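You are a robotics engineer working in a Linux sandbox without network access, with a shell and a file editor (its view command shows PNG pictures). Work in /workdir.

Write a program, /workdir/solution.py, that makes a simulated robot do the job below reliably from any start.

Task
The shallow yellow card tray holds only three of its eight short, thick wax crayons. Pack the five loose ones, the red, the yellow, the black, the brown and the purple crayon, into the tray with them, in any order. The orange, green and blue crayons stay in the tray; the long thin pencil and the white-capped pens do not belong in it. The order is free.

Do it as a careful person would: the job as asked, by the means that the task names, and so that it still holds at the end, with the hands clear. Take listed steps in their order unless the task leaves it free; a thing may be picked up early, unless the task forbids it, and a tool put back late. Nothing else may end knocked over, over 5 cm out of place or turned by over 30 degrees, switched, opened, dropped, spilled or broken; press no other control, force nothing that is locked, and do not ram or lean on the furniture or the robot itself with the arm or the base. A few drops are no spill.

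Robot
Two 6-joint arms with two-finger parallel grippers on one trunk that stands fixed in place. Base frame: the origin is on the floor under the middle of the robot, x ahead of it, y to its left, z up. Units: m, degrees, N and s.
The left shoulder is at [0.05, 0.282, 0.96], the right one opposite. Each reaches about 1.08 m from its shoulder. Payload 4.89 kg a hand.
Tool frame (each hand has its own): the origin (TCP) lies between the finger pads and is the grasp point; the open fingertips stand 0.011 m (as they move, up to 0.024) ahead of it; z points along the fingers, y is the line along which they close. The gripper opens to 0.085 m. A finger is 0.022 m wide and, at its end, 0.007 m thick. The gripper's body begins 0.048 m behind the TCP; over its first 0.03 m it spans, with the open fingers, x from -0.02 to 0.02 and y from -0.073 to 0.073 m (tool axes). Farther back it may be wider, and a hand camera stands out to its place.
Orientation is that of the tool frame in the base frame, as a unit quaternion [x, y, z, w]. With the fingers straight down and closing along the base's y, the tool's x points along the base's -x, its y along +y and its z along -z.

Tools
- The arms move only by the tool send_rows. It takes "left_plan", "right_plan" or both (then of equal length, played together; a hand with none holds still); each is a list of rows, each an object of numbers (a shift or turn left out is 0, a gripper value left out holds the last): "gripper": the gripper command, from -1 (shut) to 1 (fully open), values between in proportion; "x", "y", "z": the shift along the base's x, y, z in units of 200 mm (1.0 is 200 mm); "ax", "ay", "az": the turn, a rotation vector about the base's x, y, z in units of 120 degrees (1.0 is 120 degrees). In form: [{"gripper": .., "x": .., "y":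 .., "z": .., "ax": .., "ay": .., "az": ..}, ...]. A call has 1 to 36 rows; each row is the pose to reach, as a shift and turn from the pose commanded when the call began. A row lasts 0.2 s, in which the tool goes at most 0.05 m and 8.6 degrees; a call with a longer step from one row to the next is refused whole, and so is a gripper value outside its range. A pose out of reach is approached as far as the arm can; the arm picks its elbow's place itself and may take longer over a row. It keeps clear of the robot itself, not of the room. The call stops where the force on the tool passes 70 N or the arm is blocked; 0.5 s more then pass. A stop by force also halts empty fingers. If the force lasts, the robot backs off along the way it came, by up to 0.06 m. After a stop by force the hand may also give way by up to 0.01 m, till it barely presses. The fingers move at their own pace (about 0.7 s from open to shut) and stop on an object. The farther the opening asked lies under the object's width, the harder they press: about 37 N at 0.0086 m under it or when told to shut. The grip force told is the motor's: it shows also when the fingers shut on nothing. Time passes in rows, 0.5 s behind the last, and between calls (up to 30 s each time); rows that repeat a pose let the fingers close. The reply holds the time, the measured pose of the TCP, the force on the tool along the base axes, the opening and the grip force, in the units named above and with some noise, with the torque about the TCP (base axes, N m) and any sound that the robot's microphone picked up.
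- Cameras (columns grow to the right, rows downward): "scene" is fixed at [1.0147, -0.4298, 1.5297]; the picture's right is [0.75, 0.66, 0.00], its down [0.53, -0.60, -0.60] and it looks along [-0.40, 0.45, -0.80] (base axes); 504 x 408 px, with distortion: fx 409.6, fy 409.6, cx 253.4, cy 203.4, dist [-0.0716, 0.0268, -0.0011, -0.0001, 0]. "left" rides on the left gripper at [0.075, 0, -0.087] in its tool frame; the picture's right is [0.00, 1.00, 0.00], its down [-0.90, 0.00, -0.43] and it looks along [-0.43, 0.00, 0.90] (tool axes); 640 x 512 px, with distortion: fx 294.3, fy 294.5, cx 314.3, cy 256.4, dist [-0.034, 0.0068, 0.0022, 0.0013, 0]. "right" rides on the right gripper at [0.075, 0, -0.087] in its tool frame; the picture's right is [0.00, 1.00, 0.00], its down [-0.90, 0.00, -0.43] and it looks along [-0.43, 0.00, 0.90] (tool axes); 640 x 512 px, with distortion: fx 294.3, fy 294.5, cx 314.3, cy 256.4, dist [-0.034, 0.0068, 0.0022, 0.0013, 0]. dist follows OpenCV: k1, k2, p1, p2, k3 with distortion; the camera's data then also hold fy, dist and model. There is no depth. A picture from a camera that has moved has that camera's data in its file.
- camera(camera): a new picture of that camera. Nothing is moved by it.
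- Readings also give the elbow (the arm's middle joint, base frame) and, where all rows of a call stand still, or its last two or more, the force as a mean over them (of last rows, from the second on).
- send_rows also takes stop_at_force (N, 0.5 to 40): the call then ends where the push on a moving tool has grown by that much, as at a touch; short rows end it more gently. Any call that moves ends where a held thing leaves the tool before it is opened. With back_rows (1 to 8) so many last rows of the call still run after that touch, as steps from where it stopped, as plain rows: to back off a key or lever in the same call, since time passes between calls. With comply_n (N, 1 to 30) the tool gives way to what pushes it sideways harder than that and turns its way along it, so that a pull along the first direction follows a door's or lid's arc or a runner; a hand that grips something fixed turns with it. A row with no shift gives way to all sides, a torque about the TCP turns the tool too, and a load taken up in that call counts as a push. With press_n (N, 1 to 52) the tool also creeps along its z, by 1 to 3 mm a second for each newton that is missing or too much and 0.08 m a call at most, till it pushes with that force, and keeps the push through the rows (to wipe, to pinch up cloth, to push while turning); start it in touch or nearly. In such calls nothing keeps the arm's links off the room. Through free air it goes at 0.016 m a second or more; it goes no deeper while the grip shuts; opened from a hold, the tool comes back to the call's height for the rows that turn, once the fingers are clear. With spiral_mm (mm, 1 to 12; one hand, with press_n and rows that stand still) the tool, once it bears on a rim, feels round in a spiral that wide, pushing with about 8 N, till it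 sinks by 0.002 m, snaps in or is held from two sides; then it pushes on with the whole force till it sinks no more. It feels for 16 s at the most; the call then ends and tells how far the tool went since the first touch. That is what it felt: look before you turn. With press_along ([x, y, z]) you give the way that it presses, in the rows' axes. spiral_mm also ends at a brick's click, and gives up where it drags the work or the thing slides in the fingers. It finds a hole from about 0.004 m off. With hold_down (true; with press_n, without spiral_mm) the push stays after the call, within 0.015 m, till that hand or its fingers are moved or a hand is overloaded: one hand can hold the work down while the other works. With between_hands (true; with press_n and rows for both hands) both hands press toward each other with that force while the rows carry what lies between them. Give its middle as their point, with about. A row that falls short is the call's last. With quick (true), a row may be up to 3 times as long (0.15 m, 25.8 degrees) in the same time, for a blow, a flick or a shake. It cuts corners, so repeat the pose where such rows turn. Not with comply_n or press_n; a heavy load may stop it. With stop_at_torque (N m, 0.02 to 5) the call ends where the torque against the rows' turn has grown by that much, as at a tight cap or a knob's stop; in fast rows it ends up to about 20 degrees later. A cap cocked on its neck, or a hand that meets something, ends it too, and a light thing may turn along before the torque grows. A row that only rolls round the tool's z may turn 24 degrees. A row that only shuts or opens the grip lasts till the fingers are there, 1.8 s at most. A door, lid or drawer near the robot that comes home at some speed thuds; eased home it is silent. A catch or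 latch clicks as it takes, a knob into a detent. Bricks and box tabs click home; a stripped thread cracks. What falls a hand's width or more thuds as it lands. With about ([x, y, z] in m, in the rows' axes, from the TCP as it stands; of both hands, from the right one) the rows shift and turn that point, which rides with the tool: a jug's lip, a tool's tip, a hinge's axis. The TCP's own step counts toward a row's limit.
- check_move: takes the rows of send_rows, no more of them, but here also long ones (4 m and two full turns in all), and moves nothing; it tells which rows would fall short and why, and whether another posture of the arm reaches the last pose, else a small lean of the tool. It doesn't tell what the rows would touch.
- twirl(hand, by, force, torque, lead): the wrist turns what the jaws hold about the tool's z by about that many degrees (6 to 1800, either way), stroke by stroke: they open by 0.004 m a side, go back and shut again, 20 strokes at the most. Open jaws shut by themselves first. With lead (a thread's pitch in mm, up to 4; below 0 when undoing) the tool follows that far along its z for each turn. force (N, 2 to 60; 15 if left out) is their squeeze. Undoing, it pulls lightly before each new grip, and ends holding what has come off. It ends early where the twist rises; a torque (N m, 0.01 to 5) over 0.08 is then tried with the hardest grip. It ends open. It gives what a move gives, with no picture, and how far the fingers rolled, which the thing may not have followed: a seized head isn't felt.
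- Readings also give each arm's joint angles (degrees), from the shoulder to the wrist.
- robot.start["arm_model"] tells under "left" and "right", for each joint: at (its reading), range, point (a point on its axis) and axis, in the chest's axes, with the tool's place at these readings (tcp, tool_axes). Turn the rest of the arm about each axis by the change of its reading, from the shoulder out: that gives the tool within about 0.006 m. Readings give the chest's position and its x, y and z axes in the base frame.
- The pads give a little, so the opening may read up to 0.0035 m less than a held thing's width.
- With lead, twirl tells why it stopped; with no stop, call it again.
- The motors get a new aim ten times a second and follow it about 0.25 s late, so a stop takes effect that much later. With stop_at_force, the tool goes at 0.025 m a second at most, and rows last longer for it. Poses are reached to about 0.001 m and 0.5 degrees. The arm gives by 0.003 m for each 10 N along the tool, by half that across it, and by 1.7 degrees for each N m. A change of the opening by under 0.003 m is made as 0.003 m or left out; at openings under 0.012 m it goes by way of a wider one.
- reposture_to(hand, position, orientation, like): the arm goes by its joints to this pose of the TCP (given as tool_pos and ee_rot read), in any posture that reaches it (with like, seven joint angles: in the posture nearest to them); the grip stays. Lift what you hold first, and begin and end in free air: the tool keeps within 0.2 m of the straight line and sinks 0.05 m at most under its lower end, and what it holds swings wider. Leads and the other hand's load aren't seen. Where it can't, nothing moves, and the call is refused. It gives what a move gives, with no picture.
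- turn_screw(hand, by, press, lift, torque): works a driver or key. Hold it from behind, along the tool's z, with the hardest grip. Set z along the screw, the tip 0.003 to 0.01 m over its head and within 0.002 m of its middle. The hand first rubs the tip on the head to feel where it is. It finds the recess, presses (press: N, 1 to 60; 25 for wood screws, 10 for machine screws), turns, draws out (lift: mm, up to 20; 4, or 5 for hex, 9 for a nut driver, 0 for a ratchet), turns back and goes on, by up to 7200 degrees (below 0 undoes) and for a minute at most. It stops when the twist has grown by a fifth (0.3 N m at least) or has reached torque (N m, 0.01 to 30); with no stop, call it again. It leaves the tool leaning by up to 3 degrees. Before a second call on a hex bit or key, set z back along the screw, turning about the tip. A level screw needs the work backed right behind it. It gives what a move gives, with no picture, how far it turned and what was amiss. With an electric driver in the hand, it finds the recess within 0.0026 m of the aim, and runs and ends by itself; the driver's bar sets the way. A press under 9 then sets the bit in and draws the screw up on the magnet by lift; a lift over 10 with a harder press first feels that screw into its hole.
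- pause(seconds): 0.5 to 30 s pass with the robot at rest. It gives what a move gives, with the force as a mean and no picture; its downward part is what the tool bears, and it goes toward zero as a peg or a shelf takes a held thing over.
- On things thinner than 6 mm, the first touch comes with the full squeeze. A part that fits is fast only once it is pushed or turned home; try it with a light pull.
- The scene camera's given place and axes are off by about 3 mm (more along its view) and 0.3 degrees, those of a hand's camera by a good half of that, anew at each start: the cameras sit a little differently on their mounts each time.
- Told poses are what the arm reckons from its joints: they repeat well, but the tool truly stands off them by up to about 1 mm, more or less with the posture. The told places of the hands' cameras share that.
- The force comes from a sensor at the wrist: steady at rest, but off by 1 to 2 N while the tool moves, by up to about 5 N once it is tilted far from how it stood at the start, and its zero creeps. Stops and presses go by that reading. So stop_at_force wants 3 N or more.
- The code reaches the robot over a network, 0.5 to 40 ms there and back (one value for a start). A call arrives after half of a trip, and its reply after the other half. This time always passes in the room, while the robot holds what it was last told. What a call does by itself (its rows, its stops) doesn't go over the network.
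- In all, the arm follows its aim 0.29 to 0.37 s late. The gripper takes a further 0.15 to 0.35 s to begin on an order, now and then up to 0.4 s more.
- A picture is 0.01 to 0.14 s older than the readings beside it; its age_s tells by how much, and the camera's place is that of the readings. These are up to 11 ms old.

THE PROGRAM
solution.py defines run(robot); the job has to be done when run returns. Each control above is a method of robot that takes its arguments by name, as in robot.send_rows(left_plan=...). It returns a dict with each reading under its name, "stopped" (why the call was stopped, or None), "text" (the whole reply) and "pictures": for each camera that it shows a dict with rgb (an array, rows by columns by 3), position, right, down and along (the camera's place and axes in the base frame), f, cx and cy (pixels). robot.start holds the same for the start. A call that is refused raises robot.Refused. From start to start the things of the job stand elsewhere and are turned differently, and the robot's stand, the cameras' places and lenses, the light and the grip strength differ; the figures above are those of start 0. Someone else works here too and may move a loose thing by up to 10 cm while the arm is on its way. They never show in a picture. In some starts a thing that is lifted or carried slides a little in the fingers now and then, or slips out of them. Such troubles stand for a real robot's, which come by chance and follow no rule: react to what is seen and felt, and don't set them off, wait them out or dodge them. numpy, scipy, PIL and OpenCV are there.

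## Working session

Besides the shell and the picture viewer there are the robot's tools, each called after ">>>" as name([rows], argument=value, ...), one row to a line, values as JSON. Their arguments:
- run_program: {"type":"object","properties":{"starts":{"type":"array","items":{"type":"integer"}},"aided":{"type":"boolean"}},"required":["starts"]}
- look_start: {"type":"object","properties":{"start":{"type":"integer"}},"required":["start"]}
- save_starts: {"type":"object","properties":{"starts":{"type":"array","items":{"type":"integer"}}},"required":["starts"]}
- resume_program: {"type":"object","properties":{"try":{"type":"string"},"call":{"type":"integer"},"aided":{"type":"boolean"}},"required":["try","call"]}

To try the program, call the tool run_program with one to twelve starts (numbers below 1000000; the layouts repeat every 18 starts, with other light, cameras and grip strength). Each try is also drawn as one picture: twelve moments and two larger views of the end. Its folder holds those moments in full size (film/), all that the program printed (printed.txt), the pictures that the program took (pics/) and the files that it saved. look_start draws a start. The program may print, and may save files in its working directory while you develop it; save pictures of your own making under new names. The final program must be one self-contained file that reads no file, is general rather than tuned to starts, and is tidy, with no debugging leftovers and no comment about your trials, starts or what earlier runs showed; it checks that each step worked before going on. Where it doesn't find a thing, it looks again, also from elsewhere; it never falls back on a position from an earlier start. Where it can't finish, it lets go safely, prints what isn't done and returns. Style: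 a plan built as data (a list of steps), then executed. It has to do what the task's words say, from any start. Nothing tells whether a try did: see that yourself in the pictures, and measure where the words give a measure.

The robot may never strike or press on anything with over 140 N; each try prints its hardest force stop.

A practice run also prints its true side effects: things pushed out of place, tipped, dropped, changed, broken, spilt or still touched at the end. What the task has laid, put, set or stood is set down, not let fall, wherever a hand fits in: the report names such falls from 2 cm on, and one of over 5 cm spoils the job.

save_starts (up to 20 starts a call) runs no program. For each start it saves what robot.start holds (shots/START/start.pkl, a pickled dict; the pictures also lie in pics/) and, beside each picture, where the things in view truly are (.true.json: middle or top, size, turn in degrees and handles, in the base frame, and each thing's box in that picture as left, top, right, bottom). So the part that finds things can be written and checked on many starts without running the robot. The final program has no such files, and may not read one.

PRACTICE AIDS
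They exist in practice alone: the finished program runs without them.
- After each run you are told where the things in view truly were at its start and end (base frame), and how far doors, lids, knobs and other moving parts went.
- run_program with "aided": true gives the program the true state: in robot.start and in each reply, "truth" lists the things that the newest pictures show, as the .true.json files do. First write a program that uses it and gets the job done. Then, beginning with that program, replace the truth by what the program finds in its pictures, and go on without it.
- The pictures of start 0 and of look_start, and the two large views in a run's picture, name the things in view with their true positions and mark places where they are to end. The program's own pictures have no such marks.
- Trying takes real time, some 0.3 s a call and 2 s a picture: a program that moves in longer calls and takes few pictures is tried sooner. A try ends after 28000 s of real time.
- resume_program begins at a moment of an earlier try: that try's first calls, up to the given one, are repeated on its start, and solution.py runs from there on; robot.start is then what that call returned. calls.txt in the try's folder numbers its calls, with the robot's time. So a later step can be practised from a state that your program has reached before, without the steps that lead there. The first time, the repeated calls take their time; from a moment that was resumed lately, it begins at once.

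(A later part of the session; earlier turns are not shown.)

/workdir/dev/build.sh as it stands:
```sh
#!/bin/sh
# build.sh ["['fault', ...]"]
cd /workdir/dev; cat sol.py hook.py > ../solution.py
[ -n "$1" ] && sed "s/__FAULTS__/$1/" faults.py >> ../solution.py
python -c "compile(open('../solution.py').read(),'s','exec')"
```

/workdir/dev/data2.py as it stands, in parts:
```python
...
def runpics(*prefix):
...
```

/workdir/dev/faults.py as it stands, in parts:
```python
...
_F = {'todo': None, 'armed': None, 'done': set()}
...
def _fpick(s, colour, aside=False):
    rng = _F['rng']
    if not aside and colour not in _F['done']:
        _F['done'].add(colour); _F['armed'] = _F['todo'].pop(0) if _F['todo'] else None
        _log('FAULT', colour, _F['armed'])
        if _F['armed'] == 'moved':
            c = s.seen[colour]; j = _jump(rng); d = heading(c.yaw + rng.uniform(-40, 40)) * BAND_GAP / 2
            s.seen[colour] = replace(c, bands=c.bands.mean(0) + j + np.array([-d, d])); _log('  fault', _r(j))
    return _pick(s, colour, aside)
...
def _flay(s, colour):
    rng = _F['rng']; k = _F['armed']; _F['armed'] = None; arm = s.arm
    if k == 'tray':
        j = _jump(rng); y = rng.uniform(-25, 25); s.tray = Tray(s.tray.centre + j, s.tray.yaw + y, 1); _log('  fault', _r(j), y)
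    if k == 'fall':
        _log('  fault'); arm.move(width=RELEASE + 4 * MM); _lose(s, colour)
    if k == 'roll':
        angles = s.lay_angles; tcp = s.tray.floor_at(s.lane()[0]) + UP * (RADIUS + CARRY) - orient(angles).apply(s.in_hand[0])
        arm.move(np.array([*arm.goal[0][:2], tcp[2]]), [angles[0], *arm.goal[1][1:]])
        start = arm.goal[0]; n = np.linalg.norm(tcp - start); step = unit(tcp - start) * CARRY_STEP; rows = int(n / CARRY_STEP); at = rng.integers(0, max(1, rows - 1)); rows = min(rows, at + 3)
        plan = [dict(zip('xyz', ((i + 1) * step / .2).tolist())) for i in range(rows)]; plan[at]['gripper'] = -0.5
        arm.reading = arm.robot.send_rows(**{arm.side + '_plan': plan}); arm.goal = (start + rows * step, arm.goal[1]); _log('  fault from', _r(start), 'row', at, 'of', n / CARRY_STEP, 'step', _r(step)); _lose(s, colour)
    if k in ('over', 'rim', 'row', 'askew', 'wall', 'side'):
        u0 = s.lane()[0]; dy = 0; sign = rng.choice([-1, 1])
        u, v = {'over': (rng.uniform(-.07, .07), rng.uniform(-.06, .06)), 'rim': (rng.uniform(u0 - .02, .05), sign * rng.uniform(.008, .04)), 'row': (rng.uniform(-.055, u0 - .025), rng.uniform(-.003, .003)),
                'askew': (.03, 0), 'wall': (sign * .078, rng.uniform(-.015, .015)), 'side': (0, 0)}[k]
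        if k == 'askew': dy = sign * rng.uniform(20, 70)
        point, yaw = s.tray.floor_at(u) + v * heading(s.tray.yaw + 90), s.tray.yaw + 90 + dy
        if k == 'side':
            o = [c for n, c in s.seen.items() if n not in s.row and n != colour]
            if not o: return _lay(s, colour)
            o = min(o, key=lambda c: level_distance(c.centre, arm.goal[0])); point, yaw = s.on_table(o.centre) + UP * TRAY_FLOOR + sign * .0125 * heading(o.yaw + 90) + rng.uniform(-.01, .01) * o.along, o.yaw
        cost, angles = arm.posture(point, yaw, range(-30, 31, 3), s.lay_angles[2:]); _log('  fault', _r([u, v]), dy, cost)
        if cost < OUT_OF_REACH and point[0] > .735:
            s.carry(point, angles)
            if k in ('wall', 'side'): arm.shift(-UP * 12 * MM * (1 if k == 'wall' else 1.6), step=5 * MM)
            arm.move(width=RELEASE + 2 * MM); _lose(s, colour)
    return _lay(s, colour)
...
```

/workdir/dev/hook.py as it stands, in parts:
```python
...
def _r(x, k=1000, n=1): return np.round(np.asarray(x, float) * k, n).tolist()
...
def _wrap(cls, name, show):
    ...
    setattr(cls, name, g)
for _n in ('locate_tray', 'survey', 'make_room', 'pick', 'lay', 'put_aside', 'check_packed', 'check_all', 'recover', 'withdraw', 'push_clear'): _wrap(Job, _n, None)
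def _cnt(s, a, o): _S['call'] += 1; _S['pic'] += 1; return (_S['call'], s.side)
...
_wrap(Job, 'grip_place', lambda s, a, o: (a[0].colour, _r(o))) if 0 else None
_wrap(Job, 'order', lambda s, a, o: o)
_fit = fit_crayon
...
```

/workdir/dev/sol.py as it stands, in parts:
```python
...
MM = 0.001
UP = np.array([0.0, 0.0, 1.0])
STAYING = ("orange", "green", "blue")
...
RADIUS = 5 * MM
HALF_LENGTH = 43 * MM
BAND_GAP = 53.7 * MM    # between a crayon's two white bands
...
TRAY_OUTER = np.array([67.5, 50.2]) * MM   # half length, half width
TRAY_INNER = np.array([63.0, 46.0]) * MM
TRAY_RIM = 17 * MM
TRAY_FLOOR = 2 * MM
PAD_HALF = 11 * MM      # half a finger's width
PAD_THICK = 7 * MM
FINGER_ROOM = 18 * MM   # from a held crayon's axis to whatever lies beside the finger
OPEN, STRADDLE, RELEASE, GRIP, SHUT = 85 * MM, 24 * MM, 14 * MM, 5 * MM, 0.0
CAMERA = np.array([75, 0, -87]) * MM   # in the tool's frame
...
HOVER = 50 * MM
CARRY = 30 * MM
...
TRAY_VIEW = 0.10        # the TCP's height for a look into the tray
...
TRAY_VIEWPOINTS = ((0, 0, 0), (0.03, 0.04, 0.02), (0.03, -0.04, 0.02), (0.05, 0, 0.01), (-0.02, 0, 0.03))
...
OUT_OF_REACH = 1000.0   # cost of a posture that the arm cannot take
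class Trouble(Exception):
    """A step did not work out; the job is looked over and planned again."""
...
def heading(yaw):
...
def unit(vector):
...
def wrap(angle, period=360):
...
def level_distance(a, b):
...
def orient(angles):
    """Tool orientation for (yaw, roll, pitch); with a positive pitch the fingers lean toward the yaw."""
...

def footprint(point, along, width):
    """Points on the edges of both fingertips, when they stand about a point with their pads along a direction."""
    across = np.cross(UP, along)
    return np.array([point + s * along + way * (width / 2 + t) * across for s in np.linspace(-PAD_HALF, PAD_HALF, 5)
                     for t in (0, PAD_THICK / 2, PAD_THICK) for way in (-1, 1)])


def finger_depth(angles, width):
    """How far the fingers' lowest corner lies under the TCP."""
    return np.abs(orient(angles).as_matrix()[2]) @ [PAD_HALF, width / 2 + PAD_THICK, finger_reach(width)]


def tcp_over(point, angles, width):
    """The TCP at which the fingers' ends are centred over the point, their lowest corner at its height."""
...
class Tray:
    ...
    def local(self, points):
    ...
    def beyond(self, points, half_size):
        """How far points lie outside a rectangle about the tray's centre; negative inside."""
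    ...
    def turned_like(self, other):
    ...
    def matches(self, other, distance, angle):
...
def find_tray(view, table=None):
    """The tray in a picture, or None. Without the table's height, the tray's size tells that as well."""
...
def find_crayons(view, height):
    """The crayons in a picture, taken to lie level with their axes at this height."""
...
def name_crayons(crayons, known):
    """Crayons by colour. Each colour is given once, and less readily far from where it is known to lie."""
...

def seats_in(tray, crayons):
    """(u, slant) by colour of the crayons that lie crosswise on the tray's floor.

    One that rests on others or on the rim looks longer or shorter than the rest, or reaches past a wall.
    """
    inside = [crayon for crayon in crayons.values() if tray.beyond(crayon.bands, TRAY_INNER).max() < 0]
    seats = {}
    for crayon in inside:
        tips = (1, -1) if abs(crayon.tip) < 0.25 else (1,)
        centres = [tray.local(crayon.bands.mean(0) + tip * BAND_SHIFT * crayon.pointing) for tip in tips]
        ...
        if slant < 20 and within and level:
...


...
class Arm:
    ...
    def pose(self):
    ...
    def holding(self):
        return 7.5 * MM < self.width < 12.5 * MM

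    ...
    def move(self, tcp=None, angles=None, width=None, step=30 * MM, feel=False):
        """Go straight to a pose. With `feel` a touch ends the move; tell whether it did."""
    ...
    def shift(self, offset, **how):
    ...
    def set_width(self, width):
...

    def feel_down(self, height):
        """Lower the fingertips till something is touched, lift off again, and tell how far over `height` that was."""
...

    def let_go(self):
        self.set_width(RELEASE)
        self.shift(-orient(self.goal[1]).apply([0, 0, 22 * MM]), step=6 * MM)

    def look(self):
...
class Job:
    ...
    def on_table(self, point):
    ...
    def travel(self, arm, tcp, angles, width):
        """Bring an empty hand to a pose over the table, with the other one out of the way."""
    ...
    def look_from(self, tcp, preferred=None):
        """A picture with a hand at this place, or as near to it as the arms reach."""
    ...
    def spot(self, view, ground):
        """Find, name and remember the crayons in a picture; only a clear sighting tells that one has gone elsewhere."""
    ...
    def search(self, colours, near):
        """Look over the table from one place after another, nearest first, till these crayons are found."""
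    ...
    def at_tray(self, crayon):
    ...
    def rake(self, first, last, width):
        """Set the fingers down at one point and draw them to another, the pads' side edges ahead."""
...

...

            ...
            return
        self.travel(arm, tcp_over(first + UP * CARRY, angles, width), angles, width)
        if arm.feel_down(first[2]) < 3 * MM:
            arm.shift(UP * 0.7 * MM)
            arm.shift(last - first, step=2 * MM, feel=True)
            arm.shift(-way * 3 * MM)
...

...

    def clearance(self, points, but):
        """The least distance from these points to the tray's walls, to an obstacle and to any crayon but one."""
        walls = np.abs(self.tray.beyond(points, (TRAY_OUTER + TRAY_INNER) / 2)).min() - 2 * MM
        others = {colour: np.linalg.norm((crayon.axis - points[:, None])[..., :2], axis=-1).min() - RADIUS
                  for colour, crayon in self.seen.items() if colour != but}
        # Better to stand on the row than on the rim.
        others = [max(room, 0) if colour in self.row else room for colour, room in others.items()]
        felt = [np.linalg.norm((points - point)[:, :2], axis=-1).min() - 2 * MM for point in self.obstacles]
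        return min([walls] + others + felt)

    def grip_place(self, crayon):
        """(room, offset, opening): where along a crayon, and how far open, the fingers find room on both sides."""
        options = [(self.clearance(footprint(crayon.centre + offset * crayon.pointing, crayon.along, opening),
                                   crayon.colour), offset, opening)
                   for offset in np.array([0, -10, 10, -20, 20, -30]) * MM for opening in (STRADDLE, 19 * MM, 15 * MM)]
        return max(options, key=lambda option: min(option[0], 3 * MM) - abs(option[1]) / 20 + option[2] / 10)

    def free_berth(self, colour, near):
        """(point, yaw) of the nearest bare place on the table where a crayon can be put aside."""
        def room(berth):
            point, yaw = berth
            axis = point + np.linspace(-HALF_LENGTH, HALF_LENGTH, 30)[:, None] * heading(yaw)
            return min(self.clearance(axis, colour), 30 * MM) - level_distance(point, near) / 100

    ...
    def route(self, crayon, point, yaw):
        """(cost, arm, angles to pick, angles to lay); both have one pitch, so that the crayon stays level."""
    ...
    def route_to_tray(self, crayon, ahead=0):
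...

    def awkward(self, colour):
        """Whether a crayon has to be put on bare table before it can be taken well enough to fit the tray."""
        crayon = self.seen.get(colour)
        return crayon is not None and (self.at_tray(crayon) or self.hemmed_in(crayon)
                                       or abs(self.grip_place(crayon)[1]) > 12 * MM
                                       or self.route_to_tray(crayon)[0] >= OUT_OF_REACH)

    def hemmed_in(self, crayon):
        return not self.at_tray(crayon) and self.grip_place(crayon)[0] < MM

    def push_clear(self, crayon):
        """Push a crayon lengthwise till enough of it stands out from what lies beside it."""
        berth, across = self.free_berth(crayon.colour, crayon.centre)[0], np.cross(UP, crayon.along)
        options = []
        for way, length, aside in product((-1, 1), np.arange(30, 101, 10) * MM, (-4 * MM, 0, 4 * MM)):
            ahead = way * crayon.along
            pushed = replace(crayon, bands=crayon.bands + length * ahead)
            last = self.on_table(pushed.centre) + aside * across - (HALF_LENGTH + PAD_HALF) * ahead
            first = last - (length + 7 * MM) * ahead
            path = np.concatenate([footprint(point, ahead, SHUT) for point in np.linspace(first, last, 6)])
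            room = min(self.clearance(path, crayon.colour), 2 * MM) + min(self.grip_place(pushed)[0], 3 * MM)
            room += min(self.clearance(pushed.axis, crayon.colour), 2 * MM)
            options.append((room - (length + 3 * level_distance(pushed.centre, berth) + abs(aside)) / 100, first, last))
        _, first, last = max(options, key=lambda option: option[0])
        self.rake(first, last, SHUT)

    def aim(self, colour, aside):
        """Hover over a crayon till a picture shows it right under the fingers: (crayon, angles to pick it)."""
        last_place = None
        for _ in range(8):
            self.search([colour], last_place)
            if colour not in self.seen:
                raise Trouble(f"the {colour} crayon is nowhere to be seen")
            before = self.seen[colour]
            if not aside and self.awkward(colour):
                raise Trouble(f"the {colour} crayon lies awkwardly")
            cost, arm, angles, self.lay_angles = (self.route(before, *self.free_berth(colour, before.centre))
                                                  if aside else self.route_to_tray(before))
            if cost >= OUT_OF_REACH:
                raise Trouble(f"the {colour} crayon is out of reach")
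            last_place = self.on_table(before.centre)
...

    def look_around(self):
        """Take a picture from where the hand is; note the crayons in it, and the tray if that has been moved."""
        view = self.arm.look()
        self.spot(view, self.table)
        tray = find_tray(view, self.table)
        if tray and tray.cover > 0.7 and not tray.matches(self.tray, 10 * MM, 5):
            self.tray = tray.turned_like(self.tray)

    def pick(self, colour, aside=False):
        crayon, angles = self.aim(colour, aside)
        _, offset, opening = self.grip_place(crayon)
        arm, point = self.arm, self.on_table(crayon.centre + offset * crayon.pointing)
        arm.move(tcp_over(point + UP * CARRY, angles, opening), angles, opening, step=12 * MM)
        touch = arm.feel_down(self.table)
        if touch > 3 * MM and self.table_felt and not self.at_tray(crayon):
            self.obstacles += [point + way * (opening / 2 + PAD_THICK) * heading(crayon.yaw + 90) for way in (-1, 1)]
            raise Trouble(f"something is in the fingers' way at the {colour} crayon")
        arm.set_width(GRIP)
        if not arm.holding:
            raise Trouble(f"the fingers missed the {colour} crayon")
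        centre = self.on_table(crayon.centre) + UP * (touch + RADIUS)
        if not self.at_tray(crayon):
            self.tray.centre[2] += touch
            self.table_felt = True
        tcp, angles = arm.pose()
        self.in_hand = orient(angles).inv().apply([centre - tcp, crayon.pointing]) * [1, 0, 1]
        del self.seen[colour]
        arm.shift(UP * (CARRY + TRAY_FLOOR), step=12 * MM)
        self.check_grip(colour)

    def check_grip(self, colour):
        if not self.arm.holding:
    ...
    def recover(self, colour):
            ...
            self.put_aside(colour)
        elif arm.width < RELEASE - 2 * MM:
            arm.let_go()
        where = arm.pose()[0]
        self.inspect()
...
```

```bash
cd /workdir; sed -n 48,60p runs/011_start6/trace.txt | cut -c1-170; sed -n 112,160p runs/011_start8/trace.txt | grep -v "look\|stock" | cut -c1-150; sed -n 307,323p runs/011_start8/trace.txt | cut -c1-170; python - <<'E'
import cv2,glob,os,numpy as np,sys
sys.path.insert(0,'dev'); import data2
P=data2.runpics('011_start6'); a=[e for e in P if e['step'].startswith('PICK black')][1]
P=data2.runpics('011_start8'); b=[e for e in P if e['step'].startswith('PICK brown True')][0]; c=[e for e in P if e['step'].startswith('PICK yellow')][0]
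cv2.imwrite('dev/m.png',np.hstack([cv2.imread(e['file']) for e in (a,b,c)]))
E
```

```text
   order ['black', 'brown', 'purple', 'yellow', 'red']
MAKE_ROOM
PICK black False
      31 l 54.4 [875.8, -19.5, 835.5] [-15.0, 0.0, 10.0] err [0.2, -0.0, -0.1] F [0.3, -0.5, 0.8] w 0.0242 0.1 elb 33.7  
   look (32, 'left')
   spot [('black', [880.0, -21.0], 166, 0.52, 0.81, 54.4), ('brown', [849.0, -149.0], 0, 0.44, -0.84, 54.1)]
      33 l 57.0 [877.0, -19.6, 815.7] [-15.0, -0.0, 10.0] err [1.0, 0.3, 0.0] F [0.5, -0.8, 0.6] w 0.0148 0.1 elb 34.3  
      34 l 57.8 [876.5, -19.3, 810.7] [-15.0, -0.0, 10.0] err [0.5, 0.6, -0.0] F [0.5, -0.7, 1.1] w 0.0148 0.0 elb 34.6 feel 
      35 l 60.1 [877.0, -19.4, 797.3] [-15.0, 0.0, 10.0] err [1.0, 0.5, 5.5] F [0.1, -0.7, 2.1] w 0.0152 0.1 elb 35.0 feel stopped in row 8 (left hand): the force on the 
      36 l 61.0 [876.9, -19.3, 797.5] [-15.0, -0.0, 10.0] err [-0.1, 0.1, -0.6] F [0.1, -0.7, 1.5] w 0.0148 0.2 elb 35.1  
   feel_down 11.6
  TROUBLE pick something is in the fingers' way at the black crayon
RECOVER black
      74 r 125.0 [836.5, 5.5, 805.9] [4.0, -0.0, 5.0] err [-0.5, 0.1, -0.0] F [-0.2, -0.5, -0.2] w 0.0099 28.6 elb 42.5  
      75 r 126.3 [836.5, 5.5, 806.0] [4.0, -0.0, 5.0] err [-0.5, 0.1, 0.1] F [-0.1, -0.4, -0.1] w 0.0156 0.0 elb 42.5  
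      76 r 127.2 [836.5, 5.5, 806.0] [4.0, -0.0, 5.0] err [-0.5, 0.1, 0.1] F [-0.3, -0.4, 0.2] w 0.0156 0.0 elb 42.5  
      77 r 128.4 [836.5, 5.5, 806.0] [4.0, -0.0, 5.0] err [-0.5, 0.1, 0.1] F [-0.1, -0.3, -0.3] w 0.0054 0.1 elb 42.5  
RECOVER brown
      78 r 129.3 [836.5, 5.5, 806.0] [4.0, -0.0, 5.0] err [-0.5, 0.1, 0.1] F [-0.1, -0.4, 0.2] w 0.0054 0.1 elb 42.5  
      79 r 130.6 [836.5, 5.5, 806.0] [4.0, -0.0, 5.0] err [-0.5, 0.1, 0.1] F [0.0, -0.5, 0.1] w 0.0136 0.0 elb 42.5  
      80 r 132.1 [835.4, 5.0, 827.9] [4.0, -0.0, 5.0] err [0.4, -0.3, 0.1] F [-0.9, -0.6, -0.5] w 0.0136 0.0 elb 42.1  
      81 r 132.9 [835.2, 4.9, 835.2] [4.0, -0.0, 5.0] err [0.2, -0.4, 0.4] F [-0.3, -1.2, -0.7] w 0.0136 0.0 elb 41.7  
      82 r 134.9 [819.3, 78.6, 865.5] [-0.0, 0.0, 4.0] err [-0.2, -0.0, 0.2] F [0.1, -0.8, -0.7] w 0.0847 0.0 elb 25.3  
   spot [('yellow', [801.0, 179.0], 0, 0.51, -0.96, 52.3), ('red', [801.0, 247.0], 0, 0.48, -0.77, 52.3), ('brown', [838.0, 10.0], 5, 0.42, -0.56, 52.
      84 r 139.7 [550.0, -399.5, 1081.8] [-0.0, 0.0, 0.0] err [0.0, 0.5, 0.4] F [-0.6, -0.5, -0.6] w 0.0847 0.0 elb 101.3  
      85 l 143.0 [834.5, 5.8, 932.1] [0.0, -0.0, 2.0] err [-1.3, -0.7, -0.4] F [0.2, 0.3, 0.2] w 0.0853 0.1 elb 30.0  
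   spot [('purple', [799.0, -221.0], 0, 0.68, -1.13, 53.9), ('yellow', [800.0, 178.0], 0, 0.52, -0.95, 53.6), ('red', [800.0, 247.0], 0, 0.46, -0.82, 
   order ['brown', 'purple', 'yellow', 'red']
PICK brown True
      87 l 147.9 [548.7, 399.4, 1011.5] [0.0, -0.0, 0.0] err [-1.3, -0.6, 0.1] F [0.4, 0.0, 0.1] w 0.0853 0.0 elb 109.6  
      88 r 151.5 [837.0, 5.6, 833.7] [6.0, 0.0, -0.0] err [-0.4, 0.1, -0.2] F [-0.2, 0.4, -0.8] w 0.0245 0.0 elb 32.7  
   spot [('brown', [839.0, 8.0], 6, 0.43, -0.67, 53.0), ('yellow', [802.0, 178.0], 0, 0.23, -0.14, 52.9)]
PUSH_CLEAR
      90 r 154.9 [896.2, 9.8, 815.9] [5.0, -0.0, 12.0] err [0.3, -0.1, 0.1] F [-1.3, -1.2, -0.2] w 0.0 30.4 elb 29.8  
      91 r 155.8 [895.9, 10.0, 810.8] [5.0, -0.0, 12.0] err [0.0, 0.1, 0.0] F [-0.8, -0.8, -0.1] w 0.0 30.7 elb 30.0 feel 
      92 r 158.1 [895.9, 10.0, 791.4] [5.0, -0.0, 12.0] err [0.0, 0.1, -0.5] F [-0.4, -0.8, 0.3] w 0.0 30.3 elb 30.7 feel 
      93 r 160.8 [895.8, 10.0, 785.8] [5.0, -0.0, 12.0] err [-0.1, 0.1, 11.5] F [-0.5, -0.9, 1.4] w 0.0 29.9 elb 30.8 feel stopped in row 11 (right ha
      94 r 161.7 [895.9, 9.9, 786.6] [5.0, -0.0, 12.0] err [0.1, -0.1, -0.0] F [-0.6, -0.8, 0.6] w 0.0 30.1 elb 30.8  
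   feel_down -0.1
      95 r 162.6 [895.9, 9.9, 786.8] [5.0, -0.0, 12.0] err [0.1, -0.1, -0.5] F [-0.6, -1.0, 0.3] w 0.0 30.0 elb 30.8  
      96 r 170.1 [829.5, 3.5, 787.5] [5.0, -0.0, 12.0] err [0.4, 0.1, 0.2] F [-0.7, -0.9, -0.4] w 0.0 29.8 elb 54.7 feel 
      97 r 170.9 [831.8, 3.4, 787.5] [5.0, -0.0, 12.0] err [-0.3, -0.3, 0.2] F [-0.9, -1.0, -0.1] w 0.0 30.6 elb 54.0  
      98 r 172.4 [831.7, 3.4, 835.7] [5.0, -0.0, 12.0] err [-0.4, -0.3, 0.0] F [-0.8, -1.3, 0.0] w 0.0 29.8 elb 52.6  
      99 r 175.9 [549.6, -399.6, 1081.3] [0.0, 0.0, 0.0] err [-0.4, 0.4, -0.1] F [-0.6, -0.1, 0.0] w 0.0847 0.0 elb 101.4  
      100 l 179.2 [836.7, 5.1, 933.1] [0.0, -0.0, 2.0] err [-1.1, -1.9, 0.6] F [0.4, -0.2, -0.4] w 0.0853 0.0 elb 29.0  
   spot [('purple', [799.0, -221.0], 0, 0.69, -1.16, 53.9), ('yellow', [800.0, 178.0], 0, 0.51, -0.91, 53.6), ('red', [800.0, 248.0], 0, 0.46, -0.77, 
      102 l 183.9 [548.2, 398.9, 1011.5] [0.0, -0.0, 0.0] err [-1.8, -1.1, 0.1] F [0.3, 0.6, -0.3] w 0.0853 0.1 elb 109.7  
      103 r 187.5 [778.2, 0.8, 833.4] [5.0, 0.0, 0.0] err [-0.1, 0.4, -0.5] F [-0.6, -0.7, -0.7] w 0.0241 0.0 elb 53.5  
   spot [('brown', [780.0, 3.0], 5, 0.42, -0.54, 52.8), ('yellow', [801.0, 179.0], -2, 0.26, -0.33, 52.4)]
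      105 r 189.7 [760.0, 1.1, 813.6] [5.0, 0.0, 0.0] err [0.3, 0.1, -0.3] F [0.1, 0.0, -0.3] w 0.0241 0.1 elb 59.1  
      106 r 190.6 [760.2, 0.8, 809.7] [5.0, 0.0, 0.0] err [0.5, -0.2, 0.3] F [0.0, -0.1, -0.5] w 0.0241 0.1 elb 59.2 feel 
      107 r 192.8 [760.2, 1.1, 789.8] [5.0, 0.0, 0.0] err [0.5, 0.1, 0.1] F [0.0, -0.1, -0.6] w 0.0241 0.0 elb 59.8 feel 
      108 r 195.0 [760.4, 1.1, 784.2] [5.0, 0.0, 0.0] err [0.7, 0.1, 12.2] F [-0.5, 0.4, -0.1] w 0.0241 0.1 elb 59.9 feel stopped in row 8 (right hand
      109 r 195.9 [760.2, 1.1, 785.0] [5.0, 0.0, 0.0] err [-0.2, 0.0, 0.0] F [-0.3, 0.3, -0.9] w 0.0241 0.2 elb 59.9  
   feel_down 0.1
      110 r 197.2 [760.2, 1.1, 785.1] [5.0, 0.0, 0.0] err [-0.2, 0.0, 0.1] F [-0.2, 0.3, -0.7] w 0.0099 19.6 elb 59.9  
FAULT yellow moved
  fault [38.6, 7.5, 0.0]
PICK yellow False
      209 r 348.2 [549.8, -400.2, 1081.4] [-0.0, 0.0, 0.0] err [-0.2, -0.2, 0.0] F [-0.8, 0.2, 0.0] w 0.0853 0.0 elb 101.3  
      210 l 352.0 [837.9, 184.0, 833.6] [-2.0, 0.0, 0.0] err [-0.8, -0.8, -0.2] F [0.1, 0.2, 0.3] w 0.0241 0.0 elb 59.5  
   look (211, 'left')
   spot [('yellow', [799.0, 179.0], 0, 0.57, -0.96, 53.7), ('red', [799.0, 249.0], 0, 0.56, -0.85, 53.6), ('orange', [776.0, 33.0], 165, 0.3, -0.65, 55.1)]
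      212 l 354.9 [798.0, 177.8, 833.1] [-0.0, 0.0, 0.0] err [-1.2, -1.7, -0.7] F [0.3, 0.2, 0.0] w 0.0241 0.1 elb 69.0  
   look (213, 'left')
   spot [('red', [799.0, 249.0], 0, 0.47, -0.79, 53.5), ('yellow', [799.0, 179.0], 0, 0.4, -0.7, 53.6)]
      214 l 357.6 [798.0, 177.6, 813.3] [-0.0, 0.0, 0.0] err [-0.9, -1.8, -0.6] F [0.3, -0.2, 1.0] w 0.0153 0.0 elb 69.8  
      215 l 358.4 [798.0, 177.9, 809.4] [-0.0, 0.0, 0.0] err [-0.9, -1.5, -0.2] F [0.4, 0.3, 0.4] w 0.0153 0.0 elb 69.9 feel 
      216 l 360.5 [798.3, 177.7, 796.1] [-0.0, 0.0, 0.0] err [-0.6, -1.7, 5.9] F [0.3, 0.7, 1.4] w 0.0153 0.0 elb 70.2 feel stopped in row 8 (left hand): the force on the
      217 l 361.4 [798.3, 177.8, 797.1] [-0.0, 0.0, 0.0] err [0.0, 0.1, 0.2] F [0.7, 0.2, 0.6] w 0.0153 0.0 elb 70.2  
   feel_down 12.1
  TROUBLE pick something is in the fingers' way at the yellow crayon
RECOVER yellow
```

View /workdir/dev/m.png

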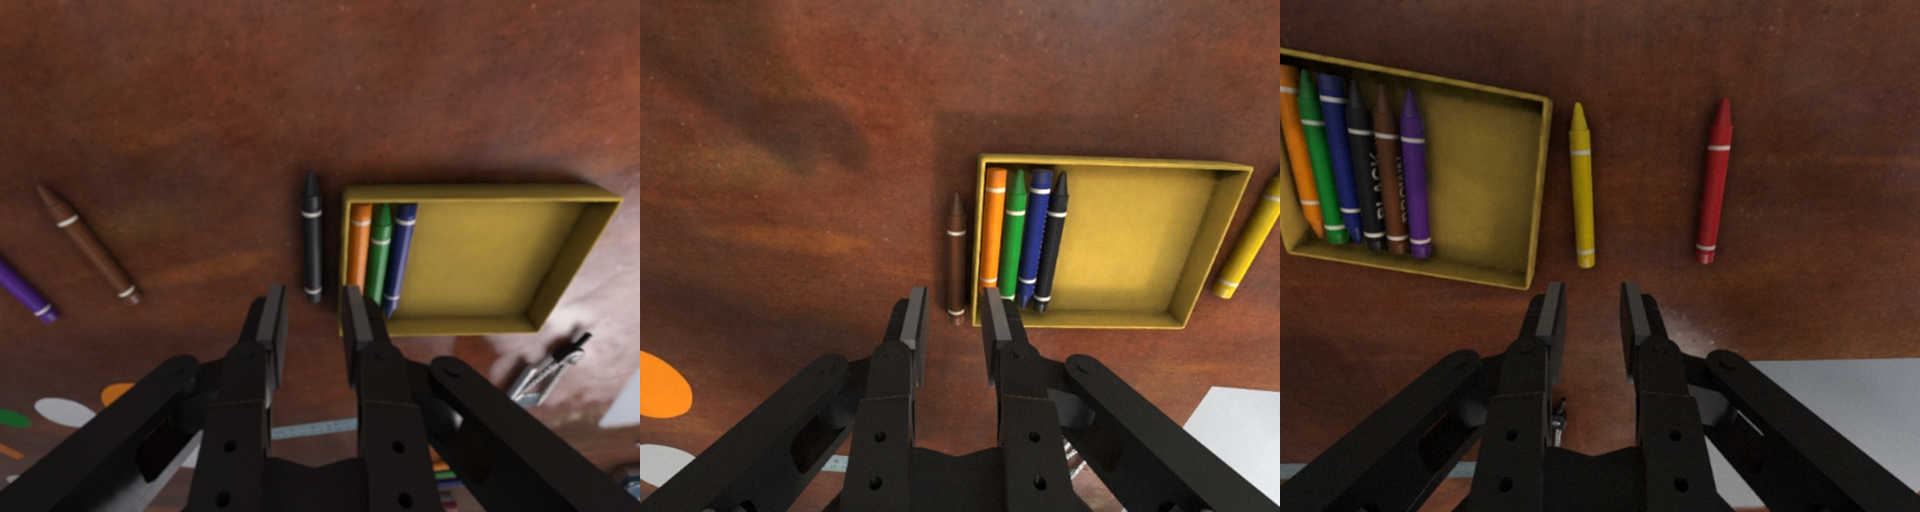

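```bash
cd /workdir/dev; cp sol.py sol_v3.py; python - <<'E'
s=open('sol.py').read()
def rep(a,b,n=1):
    global s
    assert s.count(a)==n,(a,s.count(a)); s=s.replace(a,b)
def between(a,b,new):
    global s
    i=s.index(a); j=s.index(b,i); s=s[:i]+new+s[j:]
rep('''PAD_THICK = 7 * MM
''','''PAD_THICK = 7 * MM
FINGER_PROFILE = ((0, PAD_THICK), (7 * MM, 12.5 * MM))   # (height over its end, thickness)
''')
between('def footprint','def finger_depth','''def footprint(point, along, width):
    """Points all over what two fingers cover or sweep, their ends about a point and their pads along a direction."""
    across = unit(np.cross(UP, along))
    s, t = np.mgrid[-1:1:5j, -1:1:13j].reshape(2, -1, 1)
    return np.vstack([point + s * PAD_HALF * np.cross(across, UP) + t * (width / 2 + thickness) * across + rise * UP
                      for rise, thickness in FINGER_PROFILE])


''')
rep('''def seats_in(''','''def triangulate(eyes, sightings):
    """The crayon that two eyes have sighted, with its bands at their true heights."""
    first, second = sightings
    bands = []
    for pair in zip(first.bands, second.bands[::1 if first.along @ second.along > 0 else -1]):
        rays = np.subtract(pair, eyes)
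        lengths = np.linalg.lstsq(rays.T * [1, -1], eyes[1] - eyes[0], rcond=None)[0]
        bands.append((eyes + lengths[:, None] * rays).mean(0))
    return replace(first, bands=np.array(bands))


def seats_in(''')
rep("return 7.5 * MM < self.width < 12.5 * MM","return 7.5 * MM < self.width < 11 * MM")
between('    def feel_down','    def let_go','''    def lower(self, height):
        """Lower the fingertips to a height, or till they touch and then lift them off; tell how low they came."""
        for above, step in ((37 * MM, 12 * MM), (18 * MM, 2.5 * MM), (0, MM)):
            way = self.tip_height - height - above
            if way > MM and self.shift(-UP * way, step=step, feel=True):
                touch = self.tip_height
                self.shift(UP * 0.8 * MM)
                return touch
        return self.tip_height

    def feel_down(self, height):
        """Lower the fingertips till something is touched, and tell how far over `height` that was."""
        touch = self.lower(height - 12 * MM) - height
        if touch < -10.5 * MM:
            raise Trouble(f"the {self.side} hand felt nothing under it")
        return touch

''')
rep('''        self.travel(arm, tcp_over(first + UP * CARRY, angles, width), angles, width)
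        if arm.feel_down(first[2]) < 3 * MM:
            arm.shift(UP * 0.7 * MM)
''','''        self.travel(arm, tcp_over(self.on_table(first) + UP * (CARRY + TRAY_FLOOR), angles, width), angles, width)
        if arm.lower(first[2] - 5 * MM) < first[2] + 3 * MM:
            arm.shift(UP * max(0.7 * MM, first[2] - arm.tip_height))
''')
between('    def clearance','    def free_berth','''    def clearance(self, points, but):
        """How far these points keep beside or over the tray's walls, felt obstacles and all crayons but one."""
        beside = self.tray.beyond(points, (TRAY_OUTER + TRAY_INNER) / 2)
        over = np.maximum(0, points[:, 2] - (self.table + TRAY_RIM - 2 * MM))
        rooms = [np.hypot(beside, over).min() - 2 * MM]
        for colour, crayon in self.seen.items():
            if colour != but:
                offsets = np.maximum(points[:, None] - crayon.axis, [-np.inf, -np.inf, 0])
                rooms.append(np.linalg.norm(offsets, axis=-1).min() - RADIUS)
        rooms += [np.linalg.norm((points - point)[:, :2], axis=-1).min() - 2 * MM for point in self.obstacles]
        return min(rooms)

    def grip_place(self, crayon):
        """(room, point, opening): where at a crayon the fingertips find room on both sides, and how far open."""
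        options = []
        for offset, depth, opening in product(np.array([0, -10, 10, -20, 20, -30]) * MM, (RADIUS, 3 * MM, 1.5 * MM),
                                              (STRADDLE, 19 * MM, 15 * MM)):
            point = crayon.centre + offset * crayon.pointing - UP * depth
            room = self.clearance(footprint(point, crayon.along, opening), crayon.colour)
            options.append((min(room, 3 * MM) - abs(offset) / 20 + opening / 10 + depth / 3, room, point, opening))
        return max(options, key=lambda option: option[0])[1:]

''')
between('    def awkward','    def look_around','''    def awkward(self, colour):
        """Whether a crayon has to be put on bare table before it can be taken well enough to fit the tray."""
        crayon = self.seen.get(colour)
        if crayon is None:
            return False
        room, point, _ = self.grip_place(crayon)
        return (self.at_tray(crayon) or room < MM or level_distance(point, crayon.centre) > 12 * MM
                or self.route_to_tray(crayon)[0] >= OUT_OF_REACH)

    def push_clear(self, crayon):
        """If the fingers find no room beside a crayon, push it to where they do. Tell whether it was pushed."""
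        if self.grip_place(crayon)[0] >= MM:
            return False
        berth, across = self.free_berth(crayon.colour, crayon.centre)[0], unit(np.cross(UP, crayon.along))
        # Lengthwise by one of its ends, or at the tray also sideways: (direction, point to push on, opening).
        pushes = [(way * np.cross(across, UP), crayon.centre - way * HALF_LENGTH * crayon.along + aside * across, SHUT)
                  for way in (-1, 1) for aside in np.arange(-8, 9, 4) * MM]
        pushes += [(way * across, crayon.centre - way * RADIUS * across, RELEASE)
                   for way in (-1, 1) if self.at_tray(crayon)]
        options = []
        for (ahead, contact, width), length in product(pushes, np.arange(25, 101, 15) * MM):
            pushed = replace(crayon, bands=crayon.bands + length * ahead)
            gain = min(self.grip_place(pushed)[0], 3 * MM) + min(self.clearance(pushed.axis, crayon.colour), 2 * MM)
            gain -= (length + 3 * level_distance(pushed.centre, berth) + level_distance(contact, crayon.centre)) / 100
            for depth in (RADIUS, 0, -2.5 * MM):
                first = contact - (PAD_HALF + 7 * MM) * ahead - UP * depth
                last = first + (length + 7 * MM) * ahead
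                path = np.vstack([footprint(point, ahead, width) for point in np.linspace(first, last, 6)])
                room = self.clearance(path, crayon.colour)
                if room > -MM:
                    options.append((gain + min(room, 2 * MM) + depth / 10, first, last, width))
        if options:
            self.rake(*max(options, key=lambda option: option[0])[1:])
        return bool(options)

    def gauge(self, colour, arm):
        """Look at a crayon at the tray from two sides, which tells how high it lies and how it slopes."""
        near, eyes, sightings = self.on_table(self.seen.pop(colour).centre), [], []
        for offset in TRAY_VIEWPOINTS[1:]:
            view = self.look_from(near + UP * TRAY_VIEW + offset, arm)
            self.follow_tray(view, 0, 0)
            crayons = self.spot(view, self.table + TRAY_FLOOR)
            for rise in (TRAY_RIM / 2, TRAY_RIM):
                higher = name_crayons(find_crayons(view, self.table + rise + RADIUS), self.seen).get(colour)
                if higher and (colour not in crayons or higher.quality > crayons[colour].quality):
                    crayons[colour] = higher
            if colour in crayons:
                eyes.append(view.eye)
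                sightings.append(crayons)
            if len(eyes) > 1 and level_distance(*eyes[-2:]) > 25 * MM:
                both = {c: triangulate(eyes[-2:], (sightings[-2][c], crayons[c])) for c in crayons if c in sightings[-2]}
                # Those in the row tell how far off the camera's own height is.
                errors = [c.centre[2] - self.table - TRAY_FLOOR - RADIUS for c in map(both.get, self.row) if c]
                crayon = replace(both[colour], bands=both[colour].bands - UP * np.median(errors or [0]))
                if abs(crayon.gap - BAND_GAP) < 2.5 * MM:
                    self.seen[colour] = crayon
                    return
        self.seen.pop(colour, None)

    def aim(self, colour, aside):
        """Hover over a crayon till pictures show it right under the fingers: (crayon, angles to pick it)."""
        last_place = None
        for _ in range(8):
            self.search([colour], last_place)
            if colour not in self.seen:
                raise Trouble(f"the {colour} crayon is nowhere to be seen")
            before = self.seen[colour]
            if not aside and self.awkward(colour):
                raise Trouble(f"the {colour} crayon lies awkwardly")
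            cost, arm, angles, self.lay_angles = (self.route(before, *self.free_berth(colour, before.centre))
                                                  if aside else self.route_to_tray(before))
            if cost >= OUT_OF_REACH:
                raise Trouble(f"the {colour} crayon is out of reach")
            last_place, raised = self.on_table(before.centre), self.at_tray(before)
            if raised:
                self.gauge(colour, arm)
            self.travel(arm, tcp_over(last_place + UP * HOVER, angles, STRADDLE), angles, STRADDLE)
            if not raised:
                del self.seen[colour]
                self.look_around()
            now = self.seen.get(colour)
            distance, angle = (25 * MM, 20) if raised else (8 * MM, 5)
            if now and level_distance(now.centre, last_place) < distance and abs(wrap(now.yaw - angles[0], 180)) < angle:
                if aside and self.push_clear(now):
                    del self.seen[colour]
                elif aside or not self.awkward(colour):
                    return now, angles + [wrap(now.yaw - angles[0], 180), 0, 0]
        raise Trouble(f"the {colour} crayon does not show where it should")

    def follow_tray(self, view, distance, angle):
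        """Take the tray's place from a picture that shows it well, if it differs by so much from the known one."""
        tray = find_tray(view, self.table)
        if tray and tray.cover > 0.7 and not tray.matches(self.tray, distance, angle):
            self.tray = tray.turned_like(self.tray)

''')
between('    def look_around','    def check_grip','''    def look_around(self):
        view = self.arm.look()
        self.spot(view, self.table)
        self.follow_tray(view, 10 * MM, 5)

    def pick(self, colour, aside=False):
        crayon, angles = self.aim(colour, aside)
        _, point, opening = self.grip_place(crayon)
        arm, centre = self.arm, crayon.centre
        arm.move(tcp_over(self.on_table(point) + UP * CARRY, angles, opening), angles, opening, step=12 * MM)
        if self.at_tray(crayon):
            arm.lower(point[2] - MM)
        else:
            touch = arm.feel_down(self.table)
            if touch > 3 * MM and self.table_felt:
                self.obstacles += [point + way * (opening / 2 + PAD_THICK) * heading(crayon.yaw + 90) for way in (-1, 1)]
                raise Trouble(f"something is in the fingers' way at the {colour} crayon")
            self.tray.centre[2] += touch
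            self.table_felt, centre = True, self.on_table(centre) + UP * RADIUS
        arm.set_width(GRIP)
        if not arm.holding:
            raise Trouble(f"the fingers did not close on the {colour} crayon alone")
        tcp, angles = arm.pose()
        self.in_hand = orient(angles).inv().apply([centre - tcp, crayon.pointing]) * [1, 0, 1]
        del self.seen[colour]
        arm.shift(UP * (CARRY + TRAY_FLOOR), step=12 * MM)
        self.check_grip(colour)

''')
rep('''        elif arm.width < RELEASE - 2 * MM:
            arm.let_go()
''','''        elif arm.reading[arm.side + "_grip_force"] > 5 or arm.width < RELEASE - 2 * MM:
            arm.let_go()
''')
rep('''        self.set_width(RELEASE)
        self.shift(-orient''','''        self.set_width(max(RELEASE, self.width + 4 * MM))
        self.shift(-orient''')
open('sol.py','w').write(s)
E
awk 'length>120{print FILENAME": "FNR}' sol.py; python -c "import sol"; grep -n "hemmed_in" sol.py
```

```text
sol.py: 911
sol.py: 943
sol.py: 971
```

```bash
cd /workdir/dev; python - <<'E'
s=open('sol.py').read()
def rep(a,b,n=1):
    global s
    assert s.count(a)==n,(a,s.count(a)); s=s.replace(a,b)
rep('''                both = {c: triangulate(eyes[-2:], (sightings[-2][c], crayons[c])) for c in crayons if c in sightings[-2]}
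''','''                earlier = sightings[-2]
                both = {c: triangulate(eyes[-2:], (earlier[c], crayons[c])) for c in crayons if c in earlier}
''')
rep('''            distance, angle = (25 * MM, 20) if raised else (8 * MM, 5)
            if now and level_distance(now.centre, last_place) < distance and abs(wrap(now.yaw - angles[0], 180)) < angle:
''','''            distance, angle = (25 * MM, 20) if raised else (8 * MM, 5)
            turn = wrap(now.yaw - angles[0], 180) if now else None
            if now and level_distance(now.centre, last_place) < distance and abs(turn) < angle:
''')
rep("return now, angles + [wrap(now.yaw - angles[0], 180), 0, 0]","return now, angles + [turn, 0, 0]")
rep('''                self.obstacles += [point + way * (opening / 2 + PAD_THICK) * heading(crayon.yaw + 90) for way in (-1, 1)]
''','''                finger = (opening / 2 + PAD_THICK) * heading(crayon.yaw + 90)
                self.obstacles += [point - finger, point + finger]
''')
open('sol.py','w').write(s)
h=open('hook.py').read()
h=h.replace(", 'withdraw', 'push_clear'):",", 'withdraw', 'gauge'):")
h=h.replace("_wrap(Job, 'order'","""def _show(s, c):
    if c is None: return None
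    room, p, o = s.grip_place(c)
    return c.colour, _r(c.centre), 'uv', _r(s.tray.local(c.centre)), 'slant', round(wrap(c.yaw - s.tray.yaw - 90, 180)), 'z', _r(c.bands[:, 2] - s.table), 'gap', _r(c.gap), 'grip', _r([room, (p - c.centre) @ c.pointing, p[2] - s.table, o])
_wrap(Job, 'gauge', lambda s, a, o: _show(s, s.seen.get(a[0])))
_wrap(Job, 'push_clear', lambda s, a, o: (o, _show(s, a[0])))
_wrap(Job, 'rake', lambda s, a, o: (_r(a[0]), _r(a[1] - a[0]), _r(a[2])))
_wrap(Arm, 'lower', lambda s, a, o: (_r(a[0]), _r(o)))
_wrap(Job, 'order'""")
open('hook.py','w').write(h)
f=open('faults.py').read()
f=f.replace("rng.uniform(u0 - .02, .05)","rng.uniform(min(u0 - .02, .04), .05)").replace("rng.uniform(-.055, u0 - .025)","rng.uniform(-.055, max(u0 - .025, -.05))")
f=f.replace("if k in ('over', 'rim', 'row', 'askew', 'wall', 'side'):","if k in ('over', 'rim', 'row', 'askew', 'wall', 'side', 'path'):").replace("'side': (0, 0)}[k]","'side': (0, 0), 'path': (0, 0)}[k]")
f=f.replace("        if k == 'askew':","        if k == 'path':\n            way = s.tray.local(arm.goal[0]) - [u0, 0]; u, v = [u0, 0] + unit(way) * rng.uniform(0.01, min(.11, np.linalg.norm(way)))\n        if k == 'askew':")
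f=f.replace("if not aside and colour not in _F['done']:","if not aside and colour not in _F['done'] and colour not in STAYING:")
open('faults.py','w').write(f)
E
awk 'length>120{print FILENAME": "FNR}' sol.py; cd ..; sh dev/build.sh "['path','path','path','roll','over','rim','row','askew','wall']"; python -c "import solution"; rm -f trace.txt
```

```text
(no output)
```

>>> run_program(starts=[2,3,7,9])

```text
start 2: the program ran to its end; ended at 825 s after 457 calls; force stops 0; side effects: none; picture: runs/012_start2/film.png
truly, at the start (base frame, m): wax crayon middle [0.8, 0.25, 0.765], turned -90.0 degrees; crayon tray inside top [0.857, 0.048, 0.762], turned -115.0 degrees; wax crayon middle [0.8, 0.18, 0.765], turned -90.0 degrees; wax crayon middle [0.8, -0.08, 0.765], turned -90.0 degrees; wax crayon middle [0.8, -0.15, 0.765], turned -90.0 degrees; wax crayon middle [0.8, -0.22, 0.765], turned -90.0 degrees; wax crayon middle [0.877, 0.089, 0.767], turned 65.0 degrees; wax crayon middle [0.881, 0.101, 0.767], turned -115.0 degrees; left table drawer middle [0.856, 0.36, 0.665], slid to 0.0 (shut 0.0, open 0.3); wax crayon middle [0.871, 0.079, 0.767], turned -115.0 degrees
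truly, at the end (base frame, m): wax crayon middle [0.863, 0.06, 0.767], turned 65.0 degrees; crayon tray inside top [0.859, 0.049, 0.762], turned -115.0 degrees; wax crayon middle [0.869, 0.069, 0.767], turned -115.0 degrees; wax crayon middle [0.859, 0.05, 0.767], turned 65.0 degrees; wax crayon middle [0.853, 0.038, 0.767], turned -115.0 degrees; wax crayon middle [0.842, 0.016, 0.767], turned 65.0 degrees
truly, parts that move: left table drawer slides from 0 (shut) to 300 (open) mm: 0 at the start, 0 to 0 on the way, 0 at the end; compass head turns from 0 (shut) to 48 (open) degrees: 11.8 at the start, 11.8 to 11.8 on the way, 11.8 at the end; compass clamp nut turns from 0 (shut) to 180 (open) degrees: 0 at the start, 0 to 0 on the way, 0 at the end; compass needle leg turns from 6 (shut) to 90 (open) degrees: 23.6 at the start, 23.6 to 23.6 on the way, 23.6 at the end
lay: injected slip
lay: injected slip
lay: injected slip
lay: injected slip
lay: injected slip
All eight crayons lie in the tray.

start 3: the program ran to its end; ended at 532 s after 325 calls; force stops 0; side effects: crayon tray was pushed out of place; wax crayon was let fall 2 cm into its place; picture: runs/012_start3/film.png
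truly, at the start (base frame, m): wax crayon middle [0.75, 0.3, 0.765], turned -90.0 degrees; crayon tray inside top [0.806, 0.124, 0.762], turned 31.0 degrees; wax crayon middle [0.75, 0.23, 0.765], turned -90.0 degrees; wax crayon middle [0.75, -0.03, 0.765], turned -90.0 degrees; wax crayon middle [0.75, -0.1, 0.765], turned -90.0 degrees; wax crayon middle [0.75, -0.17, 0.765], turned -90.0 degrees; medium paper disc middle [0.92, -0.275, 0.76], its own corners [[0.893, -0.263, 0.76], [0.907, -0.303, 0.76], [0.947, -0.288, 0.76], [0.933, -0.248, 0.76]], 100% lying open; large paper disc middle [0.925, -0.185, 0.76], its own corners [[0.897, -0.157, 0.76], [0.897, -0.213, 0.76], [0.953, -0.213, 0.76], [0.954, -0.157, 0.76]], 100% lying open; small paper disc middle [0.915, -0.347, 0.76], its own corners [[0.895, -0.345, 0.76], [0.913, -0.367, 0.76], [0.935, -0.349, 0.76], [0.917, -0.327, 0.76]], 100% lying open; right table drawer middle [0.806, -0.21, 0.665], slid to 0.0 (shut 0.0, open 0.3); wax crayon middle [0.756, 0.094, 0.767], turned 31.0 degrees; wax crayon middle [0.777, 0.106, 0.767], turned 31.0 degrees; wax crayon middle [0.766, 0.101, 0.767], turned -149.0 degrees
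truly, at the end (base frame, m): wax crayon middle [0.738, 0.08, 0.767], turned 31.0 degrees; crayon tray inside top [0.748, 0.088, 0.762], turned 31.0 degrees; wax crayon middle [0.729, 0.076, 0.767], turned 31.0 degrees; wax crayon middle [0.746, 0.086, 0.767], turned 31.0 degrees; wax crayon middle [0.757, 0.093, 0.767], turned -150.0 degrees; wax crayon middle [0.705, 0.06, 0.769], turned -150.0 degrees
truly, parts that move: right table drawer slides from 0 (shut) to 300 (open) mm: 0 at the start, 0 to 0 on the way, 0 at the end; compass head turns from 0 (shut) to 48 (open) degrees: 11.8 at the start, 11.8 to 11.8 on the way, 11.8 at the end; compass needle leg turns from 6 (shut) to 90 (open) degrees: 23.6 at the start, 23.6 to 23.6 on the way, 23.6 at the end; compass clamp nut turns from 0 (shut) to 180 (open) degrees: 0 at the start, 0 to 0 on the way, 0 at the end
lay: injected slip
lay: injected slip
lay: injected slip
lay: injected slip
lay: injected slip
pick: the fingers did not close on the purple crayon alone
All eight crayons lie in the tray.

start 7: the program ran to its end; ended at 723 s after 456 calls; force stops 0; side effects: none; picture: runs/012_start7/film.png
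truly, at the start (base frame, m): wax crayon middle [0.8, 0.25, 0.765], turned -90.0 degrees; crayon tray inside top [0.888, 0.054, 0.762], turned -11.0 degrees; wax crayon middle [0.8, 0.18, 0.765], turned -90.0 degrees; wax crayon middle [0.8, -0.08, 0.765], turned -90.0 degrees; wax crayon middle [0.8, -0.15, 0.765], turned -90.0 degrees; wax crayon middle [0.8, -0.22, 0.765], turned -90.0 degrees; wax crayon middle [0.831, 0.064, 0.767], turned -11.0 degrees; wax crayon middle [0.843, 0.063, 0.767], turned 169.0 degrees; wax crayon middle [0.855, 0.06, 0.767], turned -11.0 degrees; crayon tray middle [0.888, 0.054, 0.769], turned -11.0 degrees
truly, at the end (base frame, m): wax crayon middle [0.922, 0.047, 0.767], turned -11.0 degrees; crayon tray inside top [0.887, 0.054, 0.762], turned -11.0 degrees; wax crayon middle [0.898, 0.052, 0.767], turned -11.0 degrees; wax crayon middle [0.887, 0.053, 0.767], turned -11.0 degrees; wax crayon middle [0.865, 0.06, 0.767], turned 169.0 degrees; wax crayon middle [0.877, 0.057, 0.767], turned -11.0 degrees
truly, parts that move: compass head turns from 0 (shut) to 48 (open) degrees: 11.8 at the start, 11.8 to 11.8 on the way, 11.8 at the end; compass needle leg turns from 6 (shut) to 90 (open) degrees: 23.6 at the start, 23.6 to 23.6 on the way, 23.6 at the end; compass clamp nut turns from 0 (shut) to 180 (open) degrees: 0 at the start, 0 to 0 on the way, 0 at the end; right table drawer slides from 0 (shut) to 300 (open) mm: 0 at the start, 0 to 0 on the way, 0 at the end
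lay: injected slip
lay: injected slip
lay: injected slip
lay: injected slip
lay: injected slip
All eight crayons lie in the tray.

start 9: the program ran to its end; ended at 1213 s after 586 calls; force stops 0; side effects: wax crayon was let fall 3 cm into its place; picture: runs/012_start9/film.png
truly, at the start (base frame, m): wax crayon middle [0.85, 0.2, 0.765], turned -90.0 degrees; crayon tray inside top [0.866, -0.023, 0.762], turned -159.0 degrees; wax crayon middle [0.85, 0.13, 0.765], turned -90.0 degrees; wax crayon middle [0.85, -0.13, 0.765], turned -90.0 degrees; wax crayon middle [0.85, -0.2, 0.765], turned -90.0 degrees; wax crayon middle [0.85, -0.27, 0.765], turned -90.0 degrees
truly, at the end (base frame, m): wax crayon middle [0.83, -0.062, 0.767], turned 20.0 degrees; crayon tray inside top [0.865, -0.048, 0.762], turned -160.0 degrees; wax crayon middle [0.852, -0.054, 0.767], turned -160.0 degrees; wax crayon middle [0.865, -0.049, 0.767], turned 20.0 degrees; wax crayon middle [0.878, -0.045, 0.767], turned -160.0 degrees; wax crayon middle [0.901, -0.032, 0.767], turned -160.0 degrees
truly, parts that move: compass head turns from 0 (shut) to 48 (open) degrees: 11.8 at the start, 11.8 to 11.8 on the way, 11.8 at the end; compass clamp nut turns from 0 (shut) to 180 (open) degrees: 0 at the start, 0 to 0 on the way, 0 at the end; compass needle leg turns from 6 (shut) to 90 (open) degrees: 23.6 at the start, 23.6 to 23.6 on the way, 23.6 at the end; right table drawer slides from 0 (shut) to 300 (open) mm: 0 at the start, 0 to 0 on the way, 0 at the end; left table drawer slides from 0 (shut) to 300 (open) mm: 0 at the start, 0 to 0 on the way, 0 at the end; silver safety pin point turns from 0 (shut) to 28 (open) degrees: 0 at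 the start, 0 to 0 on the way, 0 at the end
lay: injected slip
lay: injected slip
lay: injected slip
lay: injected slip
pick: the orange crayon does not show where it should
pick: the fingers did not close on the orange crayon alone
lay: injected slip
pick: the black crayon is nowhere to be seen
pick: the black crayon lies awkwardly
All eight crayons lie in the tray.
```

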